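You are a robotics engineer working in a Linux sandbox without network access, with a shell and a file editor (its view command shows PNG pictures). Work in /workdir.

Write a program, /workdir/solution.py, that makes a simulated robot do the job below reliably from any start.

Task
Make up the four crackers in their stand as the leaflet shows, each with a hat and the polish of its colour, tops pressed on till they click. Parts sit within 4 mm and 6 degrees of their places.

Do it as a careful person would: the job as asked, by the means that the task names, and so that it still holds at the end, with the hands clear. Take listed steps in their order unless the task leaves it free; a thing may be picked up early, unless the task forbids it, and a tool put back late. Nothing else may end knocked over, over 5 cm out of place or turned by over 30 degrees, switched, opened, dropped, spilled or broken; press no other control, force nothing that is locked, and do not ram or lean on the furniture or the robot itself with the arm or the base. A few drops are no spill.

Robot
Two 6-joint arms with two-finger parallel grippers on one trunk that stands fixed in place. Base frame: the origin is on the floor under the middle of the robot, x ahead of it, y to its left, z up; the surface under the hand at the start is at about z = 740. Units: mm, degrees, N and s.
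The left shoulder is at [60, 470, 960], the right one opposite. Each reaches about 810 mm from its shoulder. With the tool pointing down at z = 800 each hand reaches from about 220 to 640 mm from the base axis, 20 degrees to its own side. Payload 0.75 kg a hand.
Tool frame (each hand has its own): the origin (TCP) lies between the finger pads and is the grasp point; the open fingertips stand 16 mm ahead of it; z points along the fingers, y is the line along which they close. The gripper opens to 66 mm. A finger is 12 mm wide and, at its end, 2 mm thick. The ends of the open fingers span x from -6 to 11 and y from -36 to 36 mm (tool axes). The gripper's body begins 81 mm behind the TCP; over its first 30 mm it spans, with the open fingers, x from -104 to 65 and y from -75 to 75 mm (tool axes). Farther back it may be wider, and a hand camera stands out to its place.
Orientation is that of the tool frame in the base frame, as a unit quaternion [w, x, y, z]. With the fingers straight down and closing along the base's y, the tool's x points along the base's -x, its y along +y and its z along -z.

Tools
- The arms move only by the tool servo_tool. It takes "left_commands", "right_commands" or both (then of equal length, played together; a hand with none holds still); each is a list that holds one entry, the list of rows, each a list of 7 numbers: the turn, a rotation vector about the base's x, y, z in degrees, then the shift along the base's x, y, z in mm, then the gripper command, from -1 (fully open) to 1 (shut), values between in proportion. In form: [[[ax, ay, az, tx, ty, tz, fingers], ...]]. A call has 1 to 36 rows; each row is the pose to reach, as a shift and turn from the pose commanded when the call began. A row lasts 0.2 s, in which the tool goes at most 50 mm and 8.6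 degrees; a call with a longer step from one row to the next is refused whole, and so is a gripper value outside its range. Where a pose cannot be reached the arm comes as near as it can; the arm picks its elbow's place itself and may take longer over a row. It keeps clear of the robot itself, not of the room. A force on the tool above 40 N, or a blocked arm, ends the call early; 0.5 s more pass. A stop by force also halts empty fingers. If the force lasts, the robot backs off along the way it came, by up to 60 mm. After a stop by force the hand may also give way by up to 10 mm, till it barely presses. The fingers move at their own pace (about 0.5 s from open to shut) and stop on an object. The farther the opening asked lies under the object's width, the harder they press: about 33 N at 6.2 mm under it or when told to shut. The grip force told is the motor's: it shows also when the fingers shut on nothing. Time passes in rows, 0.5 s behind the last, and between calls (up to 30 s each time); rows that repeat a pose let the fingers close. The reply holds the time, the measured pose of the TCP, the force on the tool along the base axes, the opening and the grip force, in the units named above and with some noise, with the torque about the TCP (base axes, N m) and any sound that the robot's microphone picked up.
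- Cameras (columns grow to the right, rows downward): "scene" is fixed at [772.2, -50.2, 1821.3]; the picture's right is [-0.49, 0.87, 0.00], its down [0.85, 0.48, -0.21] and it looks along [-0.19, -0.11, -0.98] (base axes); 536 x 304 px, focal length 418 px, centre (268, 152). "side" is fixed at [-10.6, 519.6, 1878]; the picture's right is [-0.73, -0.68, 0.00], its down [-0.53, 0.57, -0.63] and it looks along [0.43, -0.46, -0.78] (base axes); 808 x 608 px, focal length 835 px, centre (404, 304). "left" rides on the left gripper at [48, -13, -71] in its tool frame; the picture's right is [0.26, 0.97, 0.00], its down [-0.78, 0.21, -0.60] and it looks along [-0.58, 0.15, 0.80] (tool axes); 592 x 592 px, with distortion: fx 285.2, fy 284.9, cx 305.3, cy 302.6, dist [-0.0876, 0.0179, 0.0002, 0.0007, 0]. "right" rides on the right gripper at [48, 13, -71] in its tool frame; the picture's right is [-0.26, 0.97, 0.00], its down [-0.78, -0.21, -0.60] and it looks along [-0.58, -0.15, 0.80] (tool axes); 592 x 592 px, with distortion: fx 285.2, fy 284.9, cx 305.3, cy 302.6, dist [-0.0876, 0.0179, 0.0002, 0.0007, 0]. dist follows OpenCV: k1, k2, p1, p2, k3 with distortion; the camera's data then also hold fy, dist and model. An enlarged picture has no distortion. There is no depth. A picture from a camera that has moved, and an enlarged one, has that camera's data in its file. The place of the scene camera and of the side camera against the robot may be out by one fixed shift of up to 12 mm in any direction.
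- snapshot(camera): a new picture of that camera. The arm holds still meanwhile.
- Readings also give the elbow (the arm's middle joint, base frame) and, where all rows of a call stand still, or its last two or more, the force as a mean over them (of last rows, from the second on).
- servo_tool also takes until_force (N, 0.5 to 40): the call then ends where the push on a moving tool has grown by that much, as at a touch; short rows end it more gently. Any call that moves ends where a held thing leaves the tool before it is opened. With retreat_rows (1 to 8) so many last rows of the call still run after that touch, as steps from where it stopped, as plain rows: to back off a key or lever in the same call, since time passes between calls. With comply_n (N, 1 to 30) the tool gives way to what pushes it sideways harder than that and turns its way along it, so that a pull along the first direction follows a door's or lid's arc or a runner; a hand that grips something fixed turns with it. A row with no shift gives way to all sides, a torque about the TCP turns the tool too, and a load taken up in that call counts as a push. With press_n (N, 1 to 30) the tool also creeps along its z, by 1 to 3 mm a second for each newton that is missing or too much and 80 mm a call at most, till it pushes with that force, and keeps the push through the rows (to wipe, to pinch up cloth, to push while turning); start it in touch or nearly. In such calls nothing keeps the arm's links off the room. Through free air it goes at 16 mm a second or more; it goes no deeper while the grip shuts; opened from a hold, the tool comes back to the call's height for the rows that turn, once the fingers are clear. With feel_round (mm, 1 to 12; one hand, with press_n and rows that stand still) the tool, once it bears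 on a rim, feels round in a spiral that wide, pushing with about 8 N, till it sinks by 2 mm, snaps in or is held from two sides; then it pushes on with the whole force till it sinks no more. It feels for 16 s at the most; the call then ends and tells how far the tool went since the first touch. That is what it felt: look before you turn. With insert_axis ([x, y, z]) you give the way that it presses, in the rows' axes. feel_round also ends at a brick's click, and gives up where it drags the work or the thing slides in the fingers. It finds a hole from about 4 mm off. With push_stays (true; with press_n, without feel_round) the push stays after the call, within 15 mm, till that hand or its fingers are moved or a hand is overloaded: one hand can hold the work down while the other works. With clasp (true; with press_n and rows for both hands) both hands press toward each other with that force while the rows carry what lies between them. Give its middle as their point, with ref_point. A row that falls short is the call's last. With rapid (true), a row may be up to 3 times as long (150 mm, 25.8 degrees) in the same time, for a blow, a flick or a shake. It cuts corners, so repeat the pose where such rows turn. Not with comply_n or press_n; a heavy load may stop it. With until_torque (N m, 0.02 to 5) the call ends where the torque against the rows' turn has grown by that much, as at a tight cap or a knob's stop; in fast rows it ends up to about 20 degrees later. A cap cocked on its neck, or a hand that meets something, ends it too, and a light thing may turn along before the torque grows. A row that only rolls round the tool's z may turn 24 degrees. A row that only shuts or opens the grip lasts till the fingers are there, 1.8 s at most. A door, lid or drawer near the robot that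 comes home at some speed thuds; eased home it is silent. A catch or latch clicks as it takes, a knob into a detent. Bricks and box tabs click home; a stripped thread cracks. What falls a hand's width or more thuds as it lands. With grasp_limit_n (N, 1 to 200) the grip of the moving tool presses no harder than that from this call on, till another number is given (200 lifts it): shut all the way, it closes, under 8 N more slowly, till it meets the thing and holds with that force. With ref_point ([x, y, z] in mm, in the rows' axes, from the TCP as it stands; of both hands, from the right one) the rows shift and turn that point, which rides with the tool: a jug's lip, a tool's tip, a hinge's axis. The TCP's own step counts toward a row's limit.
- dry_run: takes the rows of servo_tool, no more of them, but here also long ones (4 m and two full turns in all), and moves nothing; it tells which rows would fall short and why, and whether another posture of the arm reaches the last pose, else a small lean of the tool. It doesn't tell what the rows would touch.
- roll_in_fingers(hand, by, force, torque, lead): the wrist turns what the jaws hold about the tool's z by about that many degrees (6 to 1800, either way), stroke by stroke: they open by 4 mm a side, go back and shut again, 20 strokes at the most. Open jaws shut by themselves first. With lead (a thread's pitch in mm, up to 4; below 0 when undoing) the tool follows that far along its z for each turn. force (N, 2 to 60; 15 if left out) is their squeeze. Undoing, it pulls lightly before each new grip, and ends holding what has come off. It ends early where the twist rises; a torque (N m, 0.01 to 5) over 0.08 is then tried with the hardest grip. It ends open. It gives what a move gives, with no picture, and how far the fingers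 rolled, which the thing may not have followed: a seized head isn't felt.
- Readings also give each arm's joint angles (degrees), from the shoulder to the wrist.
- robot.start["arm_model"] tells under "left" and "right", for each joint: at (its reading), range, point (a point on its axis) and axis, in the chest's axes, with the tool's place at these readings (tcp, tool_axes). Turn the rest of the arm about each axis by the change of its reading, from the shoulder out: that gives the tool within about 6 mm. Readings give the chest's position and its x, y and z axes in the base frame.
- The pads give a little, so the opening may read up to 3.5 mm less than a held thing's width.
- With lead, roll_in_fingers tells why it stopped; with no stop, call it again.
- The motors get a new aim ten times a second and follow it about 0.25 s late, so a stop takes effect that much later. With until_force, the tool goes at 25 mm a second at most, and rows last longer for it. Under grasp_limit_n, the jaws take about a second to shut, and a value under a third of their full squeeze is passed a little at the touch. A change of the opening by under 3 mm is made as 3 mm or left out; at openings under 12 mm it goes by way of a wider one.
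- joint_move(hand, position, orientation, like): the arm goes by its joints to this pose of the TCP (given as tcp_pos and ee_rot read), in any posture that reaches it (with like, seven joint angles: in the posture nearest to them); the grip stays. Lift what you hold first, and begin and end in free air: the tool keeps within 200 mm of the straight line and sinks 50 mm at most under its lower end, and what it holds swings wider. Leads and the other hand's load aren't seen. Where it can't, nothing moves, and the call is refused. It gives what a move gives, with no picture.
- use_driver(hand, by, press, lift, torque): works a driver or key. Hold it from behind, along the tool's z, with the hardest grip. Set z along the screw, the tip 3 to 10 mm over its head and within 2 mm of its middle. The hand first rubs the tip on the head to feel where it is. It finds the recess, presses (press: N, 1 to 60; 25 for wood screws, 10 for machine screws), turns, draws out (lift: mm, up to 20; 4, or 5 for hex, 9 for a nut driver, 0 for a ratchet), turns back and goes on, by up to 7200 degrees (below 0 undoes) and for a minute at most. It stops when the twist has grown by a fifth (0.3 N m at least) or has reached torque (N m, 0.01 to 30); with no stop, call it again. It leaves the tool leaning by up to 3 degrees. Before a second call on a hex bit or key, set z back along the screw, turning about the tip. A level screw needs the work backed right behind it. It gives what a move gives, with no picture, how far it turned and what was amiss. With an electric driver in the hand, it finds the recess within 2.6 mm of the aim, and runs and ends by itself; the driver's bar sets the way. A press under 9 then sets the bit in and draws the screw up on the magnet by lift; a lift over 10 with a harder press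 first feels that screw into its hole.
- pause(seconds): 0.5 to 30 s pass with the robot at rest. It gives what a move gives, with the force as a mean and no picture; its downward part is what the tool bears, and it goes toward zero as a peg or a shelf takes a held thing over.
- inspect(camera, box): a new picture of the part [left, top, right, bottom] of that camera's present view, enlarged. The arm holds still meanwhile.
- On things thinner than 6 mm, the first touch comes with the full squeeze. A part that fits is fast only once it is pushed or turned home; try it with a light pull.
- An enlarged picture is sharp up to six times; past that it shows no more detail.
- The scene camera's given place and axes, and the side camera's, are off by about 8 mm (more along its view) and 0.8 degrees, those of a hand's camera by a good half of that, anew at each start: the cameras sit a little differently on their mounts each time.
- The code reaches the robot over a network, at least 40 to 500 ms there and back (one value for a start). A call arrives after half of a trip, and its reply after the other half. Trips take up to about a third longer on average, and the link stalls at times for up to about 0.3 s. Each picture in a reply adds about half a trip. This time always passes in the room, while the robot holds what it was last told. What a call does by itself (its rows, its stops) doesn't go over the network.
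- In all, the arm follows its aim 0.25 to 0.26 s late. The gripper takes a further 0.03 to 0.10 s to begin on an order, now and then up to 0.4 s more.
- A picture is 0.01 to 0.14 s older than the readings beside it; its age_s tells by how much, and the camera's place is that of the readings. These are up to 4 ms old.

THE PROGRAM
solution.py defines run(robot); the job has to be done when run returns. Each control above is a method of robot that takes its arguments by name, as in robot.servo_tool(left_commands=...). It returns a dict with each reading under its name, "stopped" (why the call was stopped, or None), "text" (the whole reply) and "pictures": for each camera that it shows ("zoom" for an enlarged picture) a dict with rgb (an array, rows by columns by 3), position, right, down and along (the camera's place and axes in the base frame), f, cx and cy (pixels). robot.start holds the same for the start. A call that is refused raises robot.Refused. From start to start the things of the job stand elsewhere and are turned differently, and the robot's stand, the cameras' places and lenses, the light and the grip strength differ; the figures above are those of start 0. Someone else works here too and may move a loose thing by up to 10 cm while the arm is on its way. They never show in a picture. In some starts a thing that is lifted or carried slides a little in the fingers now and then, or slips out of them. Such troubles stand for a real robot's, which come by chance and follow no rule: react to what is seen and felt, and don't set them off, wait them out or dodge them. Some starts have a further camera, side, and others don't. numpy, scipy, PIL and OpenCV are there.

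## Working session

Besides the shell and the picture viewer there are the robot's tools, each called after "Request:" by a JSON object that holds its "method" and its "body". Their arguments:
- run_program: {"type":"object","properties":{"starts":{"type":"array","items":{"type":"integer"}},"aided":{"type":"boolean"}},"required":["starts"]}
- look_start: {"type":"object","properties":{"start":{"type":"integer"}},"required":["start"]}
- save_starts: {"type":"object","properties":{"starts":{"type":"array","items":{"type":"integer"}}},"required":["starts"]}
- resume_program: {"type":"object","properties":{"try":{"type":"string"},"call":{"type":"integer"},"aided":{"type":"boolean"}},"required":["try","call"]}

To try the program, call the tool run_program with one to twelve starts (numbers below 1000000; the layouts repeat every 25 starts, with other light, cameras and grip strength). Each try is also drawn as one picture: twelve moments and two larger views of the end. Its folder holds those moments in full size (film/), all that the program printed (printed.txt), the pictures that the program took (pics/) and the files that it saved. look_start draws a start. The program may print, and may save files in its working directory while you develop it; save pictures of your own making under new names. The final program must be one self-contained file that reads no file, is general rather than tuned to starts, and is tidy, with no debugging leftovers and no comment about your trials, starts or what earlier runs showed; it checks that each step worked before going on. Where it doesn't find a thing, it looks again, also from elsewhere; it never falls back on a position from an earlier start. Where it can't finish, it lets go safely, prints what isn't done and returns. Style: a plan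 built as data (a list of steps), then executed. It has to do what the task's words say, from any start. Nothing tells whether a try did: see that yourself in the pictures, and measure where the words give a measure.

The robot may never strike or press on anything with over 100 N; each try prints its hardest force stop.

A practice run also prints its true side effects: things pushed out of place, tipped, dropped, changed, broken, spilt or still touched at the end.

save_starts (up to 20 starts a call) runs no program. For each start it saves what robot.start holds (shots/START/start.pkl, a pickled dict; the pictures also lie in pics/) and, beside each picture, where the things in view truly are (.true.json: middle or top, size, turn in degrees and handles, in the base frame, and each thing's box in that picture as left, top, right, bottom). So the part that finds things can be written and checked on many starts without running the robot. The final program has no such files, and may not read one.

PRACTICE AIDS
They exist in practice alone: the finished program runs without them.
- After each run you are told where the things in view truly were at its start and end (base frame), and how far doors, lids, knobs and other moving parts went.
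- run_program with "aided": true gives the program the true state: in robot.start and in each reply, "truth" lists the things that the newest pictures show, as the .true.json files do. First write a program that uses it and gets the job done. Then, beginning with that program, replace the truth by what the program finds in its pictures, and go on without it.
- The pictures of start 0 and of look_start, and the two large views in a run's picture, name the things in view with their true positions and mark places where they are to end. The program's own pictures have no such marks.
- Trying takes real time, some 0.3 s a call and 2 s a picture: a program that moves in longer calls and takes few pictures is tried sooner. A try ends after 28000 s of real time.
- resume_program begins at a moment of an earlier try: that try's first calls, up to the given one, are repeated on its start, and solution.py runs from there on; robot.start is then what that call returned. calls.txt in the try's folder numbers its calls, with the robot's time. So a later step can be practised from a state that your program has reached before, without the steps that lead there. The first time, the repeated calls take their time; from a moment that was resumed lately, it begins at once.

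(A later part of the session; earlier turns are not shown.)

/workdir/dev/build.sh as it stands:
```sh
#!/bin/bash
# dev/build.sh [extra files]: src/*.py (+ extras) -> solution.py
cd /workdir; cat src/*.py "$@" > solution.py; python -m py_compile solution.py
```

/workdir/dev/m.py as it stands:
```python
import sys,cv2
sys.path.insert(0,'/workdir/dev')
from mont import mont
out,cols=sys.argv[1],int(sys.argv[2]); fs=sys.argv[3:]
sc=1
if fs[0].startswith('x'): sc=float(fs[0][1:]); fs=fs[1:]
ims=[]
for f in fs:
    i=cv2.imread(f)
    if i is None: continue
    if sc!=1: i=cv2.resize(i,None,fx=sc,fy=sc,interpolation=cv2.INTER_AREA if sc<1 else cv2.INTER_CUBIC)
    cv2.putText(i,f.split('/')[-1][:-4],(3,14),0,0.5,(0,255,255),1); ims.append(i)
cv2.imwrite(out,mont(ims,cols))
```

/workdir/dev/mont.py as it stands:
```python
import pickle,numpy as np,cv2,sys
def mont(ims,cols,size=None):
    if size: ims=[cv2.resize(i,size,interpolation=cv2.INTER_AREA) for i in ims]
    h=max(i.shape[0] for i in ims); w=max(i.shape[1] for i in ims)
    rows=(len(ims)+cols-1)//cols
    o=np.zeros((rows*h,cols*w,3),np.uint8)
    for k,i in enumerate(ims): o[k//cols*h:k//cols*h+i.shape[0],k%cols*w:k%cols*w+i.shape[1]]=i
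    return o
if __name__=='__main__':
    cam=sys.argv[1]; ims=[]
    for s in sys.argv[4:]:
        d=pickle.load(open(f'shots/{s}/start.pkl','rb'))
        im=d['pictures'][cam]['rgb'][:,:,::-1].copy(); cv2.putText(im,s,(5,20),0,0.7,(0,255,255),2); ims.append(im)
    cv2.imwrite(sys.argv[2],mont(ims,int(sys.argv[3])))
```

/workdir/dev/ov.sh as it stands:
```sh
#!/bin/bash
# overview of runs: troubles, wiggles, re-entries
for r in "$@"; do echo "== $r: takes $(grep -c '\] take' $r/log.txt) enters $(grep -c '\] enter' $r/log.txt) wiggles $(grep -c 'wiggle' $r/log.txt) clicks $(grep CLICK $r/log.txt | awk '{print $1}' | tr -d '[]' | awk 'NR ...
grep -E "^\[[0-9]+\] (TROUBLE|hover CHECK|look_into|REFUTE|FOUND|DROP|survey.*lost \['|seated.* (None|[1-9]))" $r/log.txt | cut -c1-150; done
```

Request:
{"method": "run_program", "body": {"starts": [154,166,145,152]}}

```text
start 154: the program ran to its end; ended at 6515 s after 2213 calls; force stops 0; side effects: none; picture: runs/032_start154/film.png
truly, at the start (base frame, mm): cracker stand middle [599.0, -62.0, 757.0], turned -122.0 degrees; red cracker base middle [461.0, -466.0, 791.0], turned 90.0 degrees; rolled paper hat middle [278.0, -32.0, 764.0], turned -140.0 degrees; red nail polish middle [318.0, -91.0, 773.0], turned -124.0 degrees; green cracker base middle [512.0, 232.0, 791.0], turned -78.0 degrees; rolled paper hat middle [342.0, -40.0, 764.0], turned 82.0 degrees; green nail polish middle [290.0, -277.0, 773.0], turned 84.0 degrees; gold cracker base middle [553.0, -273.0, 791.0], turned -177.0 degrees; rolled paper hat middle [429.0, -393.0, 764.0], turned -41.0 degrees; gold nail polish middle [375.0, -91.0, 773.0], turned 67.0 degrees; blue cracker base middle [385.0, 216.0, 791.0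], turned -167.0 degrees; rolled paper hat middle [564.0, -355.0, 764.0], turned -106.0 degrees; blue nail polish middle [522.0, 164.0, 773.0], turned 124.0 degrees; red cracker top middle [619.0, 300.0, 764.0], turned -120.0 degrees; green cracker top middle [351.0, -167.0, 764.0], turned 157.0 degrees; gold cracker top middle [475.0, 329.0, 764.0], turned -14.0 degrees
truly, at the end (base frame, mm): cracker stand middle [599.0, -62.0, 757.0], turned -122.0 degrees; red cracker base middle [668.0, 36.0, 799.0], turned 70.0 degrees; rolled paper hat middle [541.0, -168.0, 838.0], turned 157.0 degrees; red nail polish middle [668.0, 39.0, 847.0], turned -83.0 degrees; green cracker base middle [626.0, -32.0, 799.0], turned -18.0 degrees; rolled paper hat middle [668.0, 37.0, 838.0], turned 160.0 degrees; green nail polish middle [290.0, -277.0, 773.0], turned 84.0 degrees; gold cracker base middle [584.0, -99.0, 799.0], turned 127.0 degrees; rolled paper hat middle [583.0, -99.0, 838.0], turned -102.0 degrees; gold nail polish middle [583.0, -99.0, 847.0], turned 90.0 degrees; blue cracker base middle [542.0, -168.0, 799.0], turned 114.0 degrees; rolled paper hat middle [619.0, -27.0, 864.0], turned -138.0 degrees; blue nail polish middle [539.0, -167.0, 847.0], turned 42.0 degrees; red cracker top middle [668.0, 36.0, 895.0], turned -39.0 degrees; green cracker top middle [351.0, -167.0, 764.0], turned 157.0 degrees; gold cracker top middle [358.0, 549.0, 764.0], turned 70.0 degrees
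fit the hat of the green cracker: the right arm cannot go straight to where it should
[450] fit the hat of the green cracker: the right arm fell short
[524] fit the hat of the green cracker: the left arm cannot go straight to where it should
[598] fit the hat of the green cracker: green base is not where it was
[600] fit the hat of the green cracker: the left arm cannot go straight to where it should
[746] DROP blue polish [494.1 155.  920.1]
[748] fit the polish of the blue cracker: dropped on purpose
[934] fit the top of the gold cracker: the left arm cannot go straight to where it should
[951] DROP gold top [ 385.8  541.5 1087.8]
[953] fit the top of the gold cracker: dropped on purpose
[1008] fit the top of the gold cracker: gold top is not where it was
[1064] fit the top of the gold cracker: no such top is to be seen
[1119] fit the top of the gold cracker: no such top is to be seen
[1175] fit the top of the gold cracker: gold top is not where it was
[1227] fit the top of the gold cracker: no such top is to be seen
[1280] fit the top of the gold cracker: gold top is not where it was
[1371] click the top of the green cracker: no such hat is to be seen
[1422] click the top of the green cracker: no such hat is to be seen
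[1475] click the top of the green cracker: no such hat is to be seen
[1526] click the top of the green cracker: no such hat is to be seen
[1577] click the top of the green cracker: no such hat is to be seen
[1630] click the top of the green cracker: no such hat is to be seen
[1681] click the top of the green cracker: no such hat is to be seen
[1734] click the top of the green cracker: no such hat is to be seen
[1789] click the top of the gold cracker: gold top is not where it was
[1842] click the top of the gold cracker: gold top is not where it was
[1894] click the top of the gold cracker: no such top is to be seen
[1949] click the top of the gold cracker: no such top is to be seen
[2001] click the top of the gold cracker: gold top is not where it was
[2053] click the top of the gold cracker: no such top is to be seen
[2110] click the top of the gold cracker: gold top is not where it was
[2162] click the top of the gold cracker: gold top is not where it was
[2213] Not done: the green cracker has no hat.
[2213] Not done: the green cracker has no polish.
[2213] Not done: the green cracker has no top.
[2213] Not done: the gold cracker has no top.
[2213] Not done: the green top has not clicked.
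[2213] Not done: the gold top has not clicked.

start 166: the program ran to its end; ended at 1354 s after 722 calls; force stops 0; side effects: none; picture: runs/032_start166/film.png
truly, at the start (base frame, mm): cracker stand middle [568.0, -160.0, 757.0], turned -89.0 degrees; red cracker base middle [252.0, -371.0, 791.0], turned -114.0 degrees; rolled paper hat middle [206.0, 32.0, 764.0], turned -57.0 degrees; red nail polish middle [356.0, -76.0, 773.0], turned -93.0 degrees; green cracker base middle [428.0, -103.0, 791.0], turned -86.0 degrees; rolled paper hat middle [415.0, -28.0, 764.0], turned -33.0 degrees; green nail polish middle [290.0, 4.0, 773.0], turned 148.0 degrees; gold cracker base middle [651.0, -383.0, 791.0], turned -124.0 degrees; rolled paper hat middle [569.0, -530.0, 764.0], turned 99.0 degrees; gold nail polish middle [668.0, -149.0, 773.0], turned -159.0 degrees; blue cracker base middle [669.0, 24.0, 791.0], turned 134.0 degrees; rolled paper hat middle [347.0, -305.0, 764.0], turned 83.0 degrees; blue nail polish middle [662.0, -282.0, 773.0], turned -60.0 degrees; red cracker top middle [441.0, 96.0, 764.0], turned 126.0 degrees; green cracker top middle [447.0, -190.0, 764.0], turned -25.0 degrees; gold cracker top middle [589.0, 197.0, 764.0], turned -73.0 degrees
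truly, at the end (base frame, mm): cracker stand middle [567.0, -160.0, 757.0], turned -89.0 degrees; red cracker base middle [572.0, -41.0, 799.0], turned 13.0 degrees; rolled paper hat middle [574.0, -200.0, 838.0], turned 111.0 degrees; red nail polish middle [572.0, -42.0, 847.0], turned -74.0 degrees; green cracker base middle [574.0, -121.0, 799.0], turned -69.0 degrees; rolled paper hat middle [576.0, -281.0, 838.0], turned -19.0 degrees; green nail polish middle [575.0, -122.0, 847.0], turned 100.0 degrees; gold cracker base middle [575.0, -200.0, 799.0], turned 131.0 degrees; rolled paper hat middle [572.0, -42.0, 838.0], turned 82.0 degrees; gold nail polish middle [574.0, -200.0, 847.0], turned -115.0 degrees; blue cracker base middle [577.0, -281.0, 799.0], turned 45.0 degrees; rolled paper hat middle [575.0, -121.0, 838.0], turned -4.0 degrees; blue nail polish middle [575.0, -281.0, 847.0], turned -148.0 degrees; red cracker top middle [572.0, -41.0, 895.0], turned 110.0 degrees; green cracker top middle [574.0, -121.0, 895.0], turned 168.0 degrees; gold cracker top middle [575.0, -200.0, 895.0], turned 124.0 degrees
[104] DROP gold base [ 663.  -307.9  914. ]
[106] fit the base of the gold cracker: dropped on purpose
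[230] fit the hat of the green cracker: the hat is not where it was
[295] DROP the hat [494.5 -23.4 910.7]
[297] fit the hat of the gold cracker: dropped on purpose
[426] DROP green polish [393.   -3.9 878.5]
[428] fit the polish of the green cracker: dropped on purpose
[607] DROP gold top [513.1 163.8 922.9]
[609] fit the top of the gold cracker: dropped on purpose

start 145: the program ran to its end; ended at 1473 s after 769 calls; force stops 0; side effects: none; picture: runs/032_start145/film.png
truly, at the start (base frame, mm): cracker stand middle [551.0, 79.0, 757.0], turned -86.0 degrees; red cracker base middle [325.0, 32.0, 791.0], turned 89.0 degrees; rolled paper hat middle [449.0, -6.0, 764.0], turned -83.0 degrees; red nail polish middle [451.0, 130.0, 773.0], turned 167.0 degrees; green cracker base middle [487.0, 295.0, 791.0], turned 102.0 degrees; rolled paper hat middle [684.0, 123.0, 764.0], turned 81.0 degrees; green nail polish middle [330.0, 96.0, 773.0], turned -90.0 degrees; gold cracker base middle [612.0, -170.0, 791.0], turned 3.0 degrees; rolled paper hat middle [453.0, -305.0, 764.0], turned -107.0 degrees; gold nail polish middle [441.0, -238.0, 773.0], turned 111.0 degrees; blue cracker base middle [424.0, 424.0, 791.0], turned -49.0 degrees; rolled paper hat middle [498.0, -143.0, 764.0], turned -169.0 degrees; blue nail polish middle [433.0, -156.0, 773.0], turned 46.0 degrees; red cracker top middle [256.0, 186.0, 764.0], turned 116.0 degrees; green cracker top middle [646.0, -251.0, 764.0], turned -9.0 degrees; gold cracker top middle [673.0, 334.0, 764.0], turned -69.0 degrees
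truly, at the end (base frame, mm): cracker stand middle [551.0, 79.0, 757.0], turned -86.0 degrees; red cracker base middle [550.0, 199.0, 799.0], turned 160.0 degrees; rolled paper hat middle [549.0, 200.0, 838.0], turned -119.0 degrees; red nail polish middle [548.0, 201.0, 847.0], turned 81.0 degrees; green cracker base middle [555.0, 118.0, 799.0], turned 139.0 degrees; rolled paper hat middle [561.0, 39.0, 838.0], turned 49.0 degrees; green nail polish middle [556.0, 118.0, 847.0], turned 104.0 degrees; gold cracker base middle [562.0, 39.0, 799.0], turned -47.0 degrees; rolled paper hat middle [556.0, 118.0, 838.0], turned -139.0 degrees; gold nail polish middle [562.0, 40.0, 847.0], turned 79.0 degrees; blue cracker base middle [567.0, -41.0, 799.0], turned -125.0 degrees; rolled paper hat middle [567.0, -41.0, 838.0], turned -141.0 degrees; blue nail polish middle [567.0, -41.0, 847.0], turned 55.0 degrees; red cracker top middle [550.0, 199.0, 895.0], turned 66.0 degrees; green cracker top middle [555.0, 118.0, 895.0], turned 157.0 degrees; gold cracker top middle [562.0, 39.0, 895.0], turned 168.0 degrees
[117] DROP green base [470.2 264.6 882. ]
[119] fit the base of the green cracker: dropped on purpose
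[234] DROP the hat [489.8  -5.  890.9]
[236] fit the hat of the gold cracker: dropped on purpose
[312] fit the hat of the green cracker: the right arm cannot go straight to where it should
[478] DROP green polish [403.3 100.7 917.2]
[480] fit the polish of the green cracker: dropped on purpose
[561] fit the polish of the red cracker: red polish does not show in its place
[656] DROP green top [ 509.6 -110.2  959.8]
[658] fit the top of the green cracker: dropped on purpose

start 152: the program ran to its end; ended at 1310 s after 707 calls; force stops 0; side effects: none; picture: runs/032_start152/film.png
truly, at the start (base frame, mm): cracker stand middle [587.0, -76.0, 757.0], turned -103.0 degrees; red cracker base middle [572.0, -306.0, 791.0], turned -75.0 degrees; rolled paper hat middle [587.0, 334.0, 764.0], turned -70.0 degrees; red nail polish middle [615.0, 263.0, 773.0], turned -39.0 degrees; green cracker base middle [696.0, 263.0, 791.0], turned -14.0 degrees; rolled paper hat middle [388.0, -90.0, 764.0], turned 126.0 degrees; green nail polish middle [292.0, -48.0, 773.0], turned -127.0 degrees; gold cracker base middle [314.0, -142.0, 791.0], turned -78.0 degrees; rolled paper hat middle [358.0, -27.0, 764.0], turned -89.0 degrees; gold nail polish middle [449.0, 47.0, 773.0], turned -37.0 degrees; blue cracker base middle [392.0, 162.0, 791.0], turned 169.0 degrees; rolled paper hat middle [510.0, -426.0, 764.0], turned -56.0 degrees; blue nail polish middle [464.0, -291.0, 773.0], turned 85.0 degrees; red cracker top middle [553.0, 157.0, 764.0], turned 180.0 degrees; green cracker top middle [681.0, -377.0, 764.0], turned -138.0 degrees; gold cracker top middle [472.0, 340.0, 764.0], turned -26.0 degrees
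truly, at the end (base frame, mm): cracker stand middle [587.0, -76.0, 757.0], turned -103.0 degrees; red cracker base middle [621.0, 39.0, 799.0], turned -134.0 degrees; rolled paper hat middle [587.0, -118.0, 838.0], turned -78.0 degrees; red nail polish middle [621.0, 41.0, 847.0], turned -81.0 degrees; green cracker base middle [603.0, -40.0, 799.0], turned -57.0 degrees; rolled paper hat middle [602.0, -39.0, 838.0], turned 80.0 degrees; green nail polish middle [601.0, -39.0, 847.0], turned 172.0 degrees; gold cracker base middle [587.0, -117.0, 799.0], turned -85.0 degrees; gold nail polish middle [586.0, -118.0, 847.0], turned -93.0 degrees; blue cracker base middle [567.0, -195.0, 799.0], turned -175.0 degrees; rolled paper hat middle [565.0, -196.0, 838.0], turned 28.0 degrees; blue nail polish middle [566.0, -197.0, 847.0], turned 65.0 degrees; red cracker top middle [621.0, 39.0, 895.0], turned 120.0 degrees; green cracker top middle [603.0, -40.0, 895.0], turned -119.0 degrees; gold cracker top middle [587.0, -117.0, 895.0], turned -121.0 degrees; blue cracker top middle [567.0, -195.0, 895.0], turned -115.0 degrees
[94] DROP gold base [ 410.3 -101.   933.1]
[96] fit the base of the gold cracker: dropped on purpose
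[235] DROP the hat [ 574.2 -321.3  924.3]
[237] fit the hat of the gold cracker: dropped on purpose
[406] DROP gold polish [514.    8.3 898.1]
[408] fit the polish of the gold cracker: dropped on purpose
[576] DROP gold top [431.6 201.7 902.4]
[578] fit the top of the gold cracker: dropped on purpose
```

```bash
cd /workdir; cat runs/032_start154/printed.txt | head -20 | cut -c1-200; dev/ov.sh runs/032_start154 | head -50
```

```text
[83] DROP green base [569.9 253.9 892.3]
[85] fit the base of the green cracker: dropped on purpose
[223] fit the hat of the green cracker: the hat is not where it was
[281] DROP the hat [634.5 -35.9 911.1]
[283] fit the hat of the green cracker: dropped on purpose
[350] fit the hat of the green cracker: green base is not where it was
[429] fit the hat of the green cracker: the right arm cannot go straight to where it should
[450] fit the hat of the green cracker: the right arm fell short
[524] fit the hat of the green cracker: the left arm cannot go straight to where it should
[598] fit the hat of the green cracker: green base is not where it was
[600] fit the hat of the green cracker: the left arm cannot go straight to where it should
[746] DROP blue polish [494.1 155.  920.1]
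[748] fit the polish of the blue cracker: dropped on purpose
[934] fit the top of the gold cracker: the left arm cannot go straight to where it should
[951] DROP gold top [ 385.8  541.5 1087.8]
[953] fit the top of the gold cracker: dropped on purpose
[1008] fit the top of the gold cracker: gold top is not where it was
[1064] fit the top of the gold cracker: no such top is to be seen
[1119] fit the top of the gold cracker: no such top is to be seen
[1175] fit the top of the gold cracker: gold top is not where it was
== runs/032_start154: takes 32 enters 20 wiggles 5 clicks 2 [2213] END t=7704
[11] survey 25s lost ['red polish']
[15] FOUND hand 0s red polish [323.4 -90.9 773. ] tilt 0;
[83] DROP green base [569.9 253.9 892.3]
[85] TROUBLE fit the base of the green cracker: dropped on purpose
[100] FOUND scene 13s red top [667.1 278.1 763.4] tilt 90; green base [574.6 155.  764. ] tilt 90; blue polish [479.  149.5 751. ] tilt 90;
[223] REFUTE the hat [ 430.9 -392.3  764.1] tilt 0
[223] TROUBLE fit the hat of the green cracker: the hat is not where it was
[238] FOUND scene 1s the hat [ 339.3 -379.3  764. ] tilt 0;
[281] DROP the hat [634.5 -35.9 911.1]
[283] TROUBLE fit the hat of the green cracker: dropped on purpose
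[298] survey 1s lost ['the hat']
[304] FOUND hand 1s the hat [ 708.8 -125.   769.2] tilt 43;
[315] hover CHECK 28 500 ['the hat'] t=671
[317] REFUTE the hat [ 708.8 -124.3  770.9] tilt 45
[335] look_into the hat t=716
[337] seated the hat None
[350] REFUTE green base [624.8 -30.3 798.7] tilt 0
[350] TROUBLE fit the hat of the green cracker: green base is not where it was
[366] FOUND scene 2s green base [617.2 -26.1 796.3] tilt 157;
[366] survey 4s lost ['the hat']
[379] REFUTE green base [617.1 -26.3 796.4] tilt 157
[410] FOUND hand 3s the hat [717.5  31.2 769. ] tilt 48;
[412] look_into green base t=942
[429] TROUBLE fit the hat of the green cracker: the right arm cannot go straight to where it should
[450] TROUBLE fit the hat of the green cracker: the right arm fell short
[466] survey 1s lost ['the hat']
[490] FOUND hand 1s the hat [675.8  88.  769.1] tilt 48;
[492] hover CHECK -32 500 ['the hat'] t=1128
[495] REFUTE the hat [676.3  88.  769.6] tilt 50
[512] FOUND hand 1s the hat [730.7  97.9 757.1] tilt 90;
[524] TROUBLE fit the hat of the green cracker: the left arm cannot go straight to where it should
[541] survey 1s lost ['the hat']
[582] FOUND hand 1s the hat [670.7  99.2 764.9] tilt 70;
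[598] REFUTE green base [624.7 -31.3 798.4] tilt 0
[598] TROUBLE fit the hat of the green cracker: green base is not where it was
[600] TROUBLE fit the hat of the green cracker: the left arm cannot go straight to where it should
[616] FOUND scene 1s the hat [659.7 -61.4 769.1] tilt 40;
[616] survey 3s lost ['green base']
[641] REFUTE the hat [659.7 -61.4 769.1] tilt 40
[641] FOUND hand 1s the hat [732.1 113.9 757.1] tilt 90;
[641] hover CHECK -28 500 ['the hat'] t=1479
[644] REFUTE the hat [730.3 112.8 757.1] tilt 90
[661] look_into the hat t=1525
[663] seated the hat None
[685] look_into the hat t=1577
[746] DROP blue polish [494.1 155.  920.1]
[748] TROUBLE fit the polish of the blue cracker: dropped on purpose
[763] FOUND scene 2s the hat [658.8 -58.2 764. ] tilt 0; blue polish [414.8  97.2 751. ] tilt 90;
[780] hover CHECK 34 500 ['the hat'] t=1778
```

View /workdir/runs/032_start154/film.png

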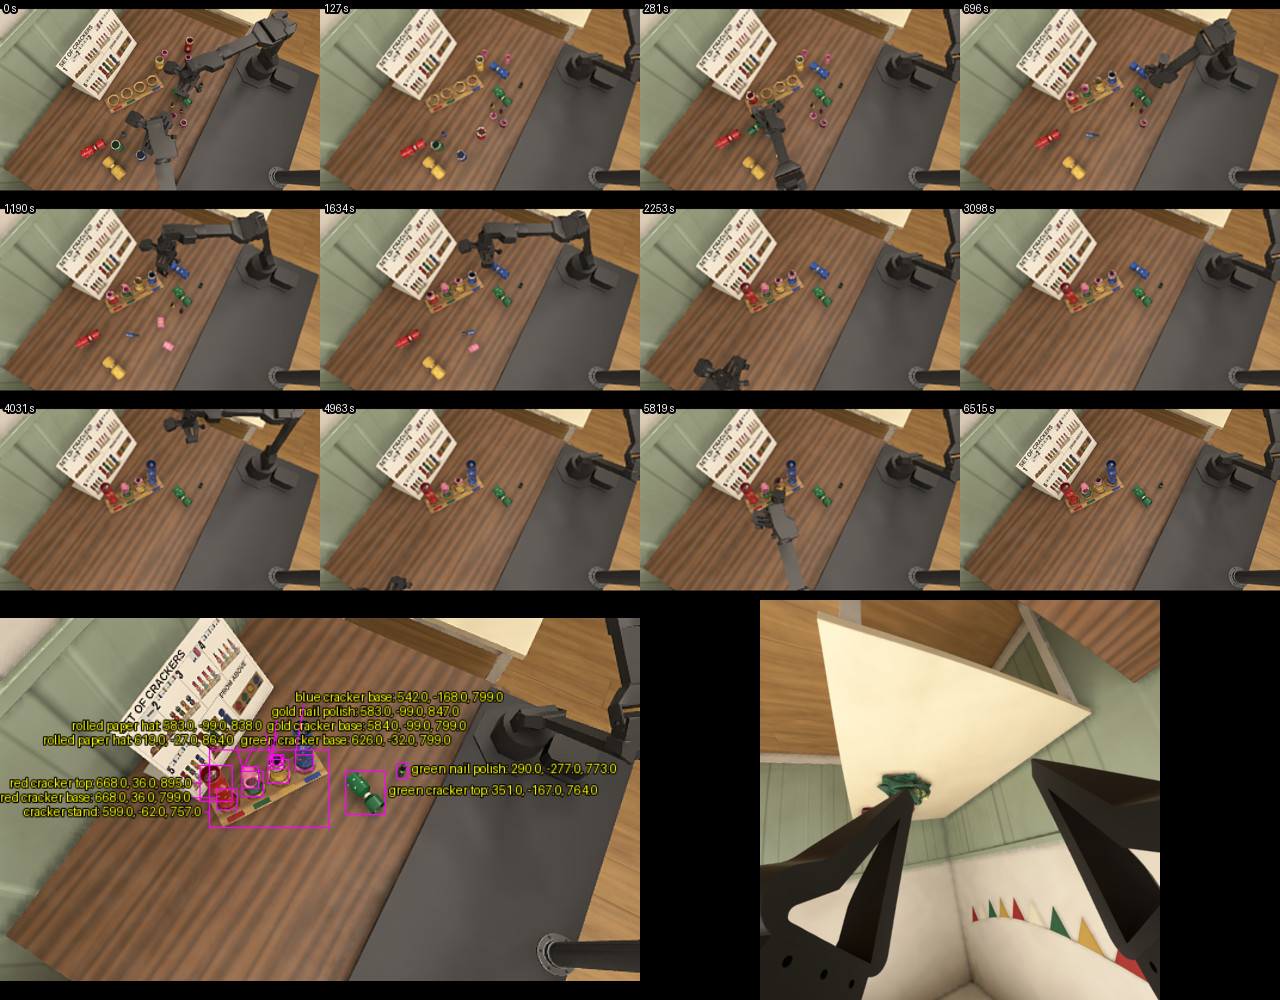

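```bash
cd /workdir && dev/build.sh && grep -c "development layer\|forced drops" solution.py; cp solution.py dev/clean_033.py; for k in 312; do grep -B14 "^\[$k\] TROUBLE" runs/032_start145/log.txt | cut -c1-200; done; echo; for k in 429 524 934; do grep -B7 "^\[$k\] TROUBLE" runs/032_start154/log.txt | cut -c1-200; echo; done
```

```text
0
[303]    look r 0.1s jump [0.8 0.7 0.2] h:67 | grasp d [-0.   0.   0.  -0.  -0.   0.1] end [550.  120.9 878. ]
[303]    off hat along 0.3 across -3.0 over mouth 28.2 tilt 0.3
[304]    move r by [ -1.8   2.5 -17.2] miss [ 1.3 -0.3  3.4] F [0.5 0.4 1.2] op 32.4
[305]    look r 0.2s jump [0.5 1.  0.8] h:67 grb:76 | grb moved [ 2.  -2.1 -1.5] at [548.1 121.3 747.5] ax [-0.  -0.2] | grasp d [-0.  -0.   0.   0.  -0.1 -0. ] end [550.2 124.3 865. ]
[305]    off hat along 3.5 across 1.6 over mouth 15.5 tilt 0.6
[306]    step [0.02 0.   0.   0.4  0.7  0.  ] by [-0.9 -1.5 -2.1] miss [-0.7  0.9  3.7] dq miss [-0.01 -0.21 -0.28  1.16  0.26 -1.16] F [-0.2  0.1  0. ]
[307]    step [-0.02  0.    0.   -0.34  0.    0.  ] by [ 0.8 -0.6  0.3] miss [ 2.8 -1.5  0.6] dq miss [-0.23 -0.02  0.1  -0.45 -0.31  0.4 ] F [ 2.   4.  -0.6]
[308]    step [0.07 0.   0.   1.16 0.17 0.  ] by [-2.7  1.5 -1.3] miss [ 0.3 -0.1  1.4] dq miss [-0.    0.02 -0.31  0.16  0.31 -0.18] F [ 2.2  2.2 -0.9]
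[309]    step [0.   1.87 0.   0.   0.   0.  ] by [ -1.9  -2.9 -25.1] miss [1.1 0.9 4.4] dq miss [ 0.03 -0.22 -0.04 -0.71 -0.22  0.59] F [0.6 0.  1.1]
[310]    look r 0.2s jump [ 0.4  0.2 -1.5] h:63 | grasp d [ 0.5  0.  -0.4 -0.   1.1  0.1] end [548.9 120.7 845.2]
[310]    off hat along -0.8 across -2.6 over mouth -4.7 tilt 2.5
[311]    wiggle moved [ 0.1 -3.  -7.1] F [1.3 2.5 0.8]
[312]    look r 0.3s jump [0.2 0.7 0.1] h:47 | grasp d [-3.6 -0.7  2.   0.6 -8.3 -1.5] end [552.3 120.1 840.4]
[312]    off hat along 2.5 across -2.4 over mouth -9.5 tilt 5.1
[312] TROUBLE fit the hat of the green cracker: the right arm cannot go straight to where it should

[425]    grip 0 8 -> 31.8 ff 6.8
[426]    move r by [ 0.  0. 35.] miss [-0.6  0.  -4.3] F [ 4.3  4.  -3.1] op 31.8
[427]    look r 0.2s jump [0.1 0.1 0.2] h:54 | grasp d [-0.6 -0.4 -0.2 -0.2 -2.3  0.5] end [365.5  43.5 771.6]
[427] enter the hat green 0 t=981
[427]    route r 0.4s [  43.   33.   65.   63.   63. -111.] [ 44.  48.  47. -39.  37.  48.] [ 44.  53.  47. -39.  37.  48.]
[429]    look r 0.7s jump [0.4 0.6 0.4] h:47 h:0 | grasp d [  4.    0.1 -22.5   0.1  38.4  -0.3] end [606.4 -34.1 887.6]
[429]    off hat along -18.4 across -1.1 over mouth 38.0 tilt 38.0
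[429] TROUBLE fit the hat of the green cracker: the right arm cannot go straight to where it should

[520]    grip 0 8 -> 32.2 ff 7.0
[521]    move l by [ 0.  0. 35.] miss [-2.   1.8 -4. ] F [ 4.1 -4.4 -3.1] op 32.2
[522]    look l 0.2s jump [ 0.7  0.1 -0.2] h:45 | grasp d [-2.   1.4  0.6 -0.5 -6.4  0.6] end [274.7 -33.  772.4]
[522] enter the hat green 0 t=1193
[522]    route l 0.4s [-48.  29.  78. -67.  68. 125.] [-45.  53.  39.  21.  34. -23.] [-45.  62.  29.  21.  34. -23.]
[524]    look l 0.3s jump [ 0.5 -0.9 -0.2] h:52 | grasp d [  5.1   0.2 -13.8   0.2  27.5  -0.7] end [614.1 -23.3 886.2]
[524]    off hat along -12.4 across 3.6 over mouth 36.7 tilt 27.0
[524] TROUBLE fit the hat of the green cracker: the left arm cannot go straight to where it should

[930]    grip 0 14 -> 44.1 ff 11.8
[931]    move l by [ 0.  0. 35.] miss [-2.8  0.8 -4.2] F [-0.2  0.6 -2.5] op 44.1
[932]    look l 0.2s jump [ 0.3 -0.6  0.5] got:53 | grasp d [ 0.7 -0.1  0.8  0.  -0.1 -0.1] end [409.1 343.9 795.3]
[932] enter gold top gold 0 t=2162
[932]    route l 0.5s [-18.  14. 100.  -2.  68.  -1.] [-44.  38.  68. -82.  18.  90.] [-44.  60.  43. -82.  18.  90.]
[934]    look l 3.8s jump [ 0.6 -0.3 -0. ] got:27 | grasp d [-15.5  -0.1 -28.   -0.2  66.4  -0.7] end [572.5 -78.1 922.5]
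[934]    off top along -22.9 across 5.8 over mouth 73.3 tilt 66.5
[934] TROUBLE fit the top of the gold cracker: the left arm cannot go straight to where it should
```

Request:
{"method": "run_program", "body": {"starts": [200,204]}}

```text
start 200: the program ran to its end; ended at 1175 s after 590 calls; force stops 0; side effects: none; picture: runs/033_start200/film.png
truly, at the start (base frame, mm): cracker stand middle [653.0, -80.0, 757.0], turned 91.0 degrees; red cracker base middle [499.0, -271.0, 791.0], turned 93.0 degrees; rolled paper hat middle [541.0, -13.0, 764.0], turned -7.0 degrees; red nail polish middle [535.0, 175.0, 773.0], turned -16.0 degrees; green cracker base middle [639.0, 174.0, 791.0], turned -54.0 degrees; rolled paper hat middle [479.0, -18.0, 764.0], turned 17.0 degrees; green nail polish middle [612.0, -420.0, 773.0], turned 81.0 degrees; gold cracker base middle [708.0, -387.0, 791.0], turned 33.0 degrees; rolled paper hat middle [402.0, -360.0, 764.0], turned -85.0 degrees; gold nail polish middle [621.0, -378.0, 773.0], turned 167.0 degrees; blue cracker base middle [367.0, -11.0, 791.0], turned 173.0 degrees; rolled paper hat middle [482.0, -484.0, 764.0], turned -157.0 degrees; blue nail polish middle [635.0, -312.0, 773.0], turned -41.0 degrees; red cracker top middle [570.0, 270.0, 764.0], turned -19.0 degrees; green cracker top middle [407.0, -180.0, 764.0], turned -121.0 degrees; gold cracker top middle [416.0, 157.0, 764.0], turned 124.0 degrees
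truly, at the end (base frame, mm): cracker stand middle [653.0, -80.0, 757.0], turned 91.0 degrees; red cracker base middle [647.0, -200.0, 799.0], turned 45.0 degrees; rolled paper hat middle [648.0, -199.0, 838.0], turned -35.0 degrees; red nail polish middle [649.0, -198.0, 847.0], turned -16.0 degrees; green cracker base middle [645.0, -119.0, 799.0], turned -102.0 degrees; rolled paper hat middle [644.0, 41.0, 838.0], turned -26.0 degrees; green nail polish middle [644.0, -118.0, 847.0], turned 47.0 degrees; gold cracker base middle [644.0, -41.0, 799.0], turned 4.0 degrees; rolled paper hat middle [645.0, -118.0, 838.0], turned -131.0 degrees; gold nail polish middle [645.0, -39.0, 847.0], turned -145.0 degrees; blue cracker base middle [644.0, 40.0, 799.0], turned 115.0 degrees; rolled paper hat middle [644.0, -40.0, 838.0], turned -169.0 degrees; blue nail polish middle [643.0, 41.0, 847.0], turned 30.0 degrees; red cracker top middle [647.0, -200.0, 895.0], turned -136.0 degrees; green cracker top middle [645.0, -119.0, 895.0], turned -165.0 degrees; gold cracker top middle [644.0, -41.0, 895.0], turned 29.0 degrees
fit the top of the gold cracker: the left arm was stopped: stopped in row 11 (left hand): the held thing left the tool; the commanded pose is now the measured one

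start 204: the program ran to its end; ended at 956 s after 530 calls; force stops 0; side effects: none; picture: runs/033_start204/film.png
truly, at the start (base frame, mm): cracker stand middle [599.0, -62.0, 757.0], turned -122.0 degrees; red cracker base middle [461.0, -466.0, 791.0], turned 90.0 degrees; rolled paper hat middle [278.0, -32.0, 764.0], turned -140.0 degrees; red nail polish middle [318.0, -91.0, 773.0], turned -124.0 degrees; green cracker base middle [512.0, 232.0, 791.0], turned -78.0 degrees; rolled paper hat middle [342.0, -40.0, 764.0], turned 82.0 degrees; green nail polish middle [290.0, -277.0, 773.0], turned 84.0 degrees; gold cracker base middle [553.0, -273.0, 791.0], turned -177.0 degrees; rolled paper hat middle [429.0, -393.0, 764.0], turned -41.0 degrees; gold nail polish middle [375.0, -91.0, 773.0], turned 67.0 degrees; blue cracker base middle [385.0, 216.0, 791.0], turned -167.0 degrees; rolled paper hat middle [564.0, -355.0, 764.0], turned -106.0 degrees; blue nail polish middle [522.0, 164.0, 773.0], turned 124.0 degrees; red cracker top middle [619.0, 300.0, 764.0], turned -120.0 degrees; green cracker top middle [351.0, -167.0, 764.0], turned 157.0 degrees; gold cracker top middle [475.0, 329.0, 764.0], turned -14.0 degrees
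truly, at the end (base frame, mm): cracker stand middle [599.0, -62.0, 757.0], turned -122.0 degrees; red cracker base middle [670.0, 35.0, 799.0], turned -162.0 degrees; rolled paper hat middle [541.0, -168.0, 838.0], turned 149.0 degrees; red nail polish middle [672.0, 36.0, 847.0], turned -39.0 degrees; green cracker base middle [626.0, -33.0, 799.0], turned 13.0 degrees; rolled paper hat middle [671.0, 35.0, 838.0], turned 157.0 degrees; green nail polish middle [627.0, -30.0, 847.0], turned 16.0 degrees; gold cracker base middle [585.0, -101.0, 799.0], turned 126.0 degrees; rolled paper hat middle [627.0, -31.0, 838.0], turned -105.0 degrees; gold nail polish middle [585.0, -103.0, 847.0], turned 83.0 degrees; blue cracker base middle [541.0, -168.0, 799.0], turned 116.0 degrees; rolled paper hat middle [584.0, -102.0, 838.0], turned -149.0 degrees; blue nail polish middle [540.0, -168.0, 847.0], turned 99.0 degrees; red cracker top middle [670.0, 35.0, 895.0], turned 119.0 degrees; green cracker top middle [626.0, -33.0, 895.0], turned 89.0 degrees; gold cracker top middle [585.0, -101.0, 895.0], turned 148.0 degrees
fit the top of the green cracker: green top is not where it was
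```

```bash
cd /workdir; R=runs/032_start154; python dev/m.py /tmp/a.png 3 x0.75 $R/L0337.jpg $R/L0350.jpg $R/L0429.jpg $R/L0663.jpg $R/L0932.jpg $R/L0934.jpg; grep -E "^\[(27[5-9]|28[0-3]|33[5-7]|93[4-9]|9[45][0-9])\]" $R/log.txt | cut -c1-210
```

```text
[275]    step [0.   1.55 0.   0.   0.   0.  ] by [ -2.1  -2.  -19.4] miss [1.3 0.8 6.6] dq miss [ 0.01 -0.55  0.14 -0.3  -0.27  0.19] F [ 0.3 -1.6  3.4]
[276]    look r 0.2s jump [ 0.4  0.5 -0.2] h:67 | grasp d [-0.7 -0.3  0.2  0.4 -1.3 -0.4] end [627.8 -32.7 849.4]
[276]    off hat along 2.1 across -3.1 over mouth -0.3 tilt 1.4
[277]    wiggle moved [-0.9 -0.9 -5.4] F [-2.7 -1.6  1.1]
[278]    look r 0.2s jump [ 0.1  0.4 -0.1] h:58 | grasp d [-5.1 -2.6 -0.1  3.2 -6.4 -3. ] end [631.3 -34.1 847.8]
[278]    off hat along 3.1 across -3.9 over mouth -2.3 tilt 8.9
[279]    move r by [ 0.  0. 28.] miss [-0.1 -0.7 -5. ] F [-1.1 -0.5 -2.9] op 34.3
[280]    look r 0.2s jump [0.4 0.4 0.2] h:56 | grasp d [-0.1  0.   0.1 -0.  -0.1  0. ] end [631.5 -34.6 871.1]
[280]    off hat along 4.6 across -6.5 over mouth 21.4 tilt 8.8
[280] enter the hat green 0 t=614
[280]    route r 0.4s [ 42.  50.  41. -22.  42.  27.] [37. 59. 28.  1. 52.  3.]
[281] DROP the hat [634.5 -35.9 911.1]
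[282]    grip 60 200 -> 60.2 ff 0.0
[283]    grip 0 12 -> 1.0 ff 0.0
[283] TROUBLE fit the hat of the green cracker: dropped on purpose
[283] recover  t=622
[335]    look r 0.1s jump [-0.5 -0.2  0.2] 
[335] look_into the hat t=716
[335]    route r 0.2s [ 43.  41.  64. -30.  33.  39.]
[337]    look r 0.4s jump [ 0.6  0.2 -0.1] h:5 | h moved [ 0.1  0.  -0.4] at [624.8 -30.2 813.7] ax [-0.  -0.1]
[337] seated the hat None
[337] take the hat [ 338.7 -379.9  764. ] right tilt 48 bite 41 cost 0.5 to [625.7 -31.  821.6] t=723
[337]    route r 0.2s [ 48.   7. 113. -35.  78. 150.] [ 48.  29. 113. -35.  78. 150.]
[934]    look l 3.8s jump [ 0.6 -0.3 -0. ] got:27 | grasp d [-15.5  -0.1 -28.   -0.2  66.4  -0.7] end [572.5 -78.1 922.5]
[934]    off top along -22.9 across 5.8 over mouth 73.3 tilt 66.5
[934] TROUBLE fit the top of the gold cracker: the left arm cannot go straight to where it should
[934] recover  t=2176
[936]    step [0. 0. 0. 0. 0. 0.] by [0. 0. 0.] miss [-0.1  0.1 -0.2] dq miss [-0.   -0.   -0.    0.23  0.   -0.18] F [-0.6 -1.3 -0.1]
[937]    move l by [-0.5  0.2 -0.8] miss [-0.1  0.2 -1.8] F [ 4.4 -4.1 -3.5] op 44.1
[938]    look l 1.9s jump [ 0.4 -0.2 -0.1] got:37 | grasp d [ 1.5  0.4 12.4  0.3 -9.8  0.5] end [577.9 -87.7 916.1]
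[940]    step [0. 0. 0. 0. 0. 0.] by [0. 0. 0.] miss [-0.5 -0.4 -0. ] dq miss [ 0.02 -0.01  0.   -0.17  0.01  0.  ] F [-1.4 -1.  -0.7]
[940]    route l 0.5s [-43.  51.  53. -80.  19.  88.] [ 50. -45. 120.   0.  65.   0.]
[950] FOUND scene 1s the hat [663.8 -64.  768.4] tilt 29;
[950] survey 3s lost []
[950] set_down [364.5  81.1 763.4] [-0.5 -0.9 -0. ] t=2212
[950]    route l 0.4s [-39.  33.  79. -44.  69. 101.] [-39.  45.  79. -44.  69. 101.]
[951] DROP gold top [ 385.8  541.5 1087.8]
[952]    !! servo_tool None {'heard': 'thud'} ['heard: thud']
[952]    grip 60 200 -> 59.8 ff 0.1
[953]    grip 0 12 -> 0.3 ff 0.1
[953] TROUBLE fit the top of the gold cracker: dropped on purpose
[953] recover  t=2224
[955]    step [0. 0. 0. 0. 0. 0.] by [0. 0. 0.] miss [-0.2 -0.1  0.1] dq miss [-0.   -0.01 -0.03 -0.    0.07 -0.  ] F [-1.2  0.1 -1.4]
[956]    grip 18.3 200 -> 18.2 ff 0.0
[958]    step [0. 0. 0. 0. 0. 0.] by [0. 0. 0.] miss [-0.6 -0.3 -0. ] dq miss [ 0.02  0.   -0.02 -0.16  0.06  0.01] F [-0.5 -1.  -0.9]
[958]    route l 0.2s [ 50. -45. 120.   0.  65.   0.]
```

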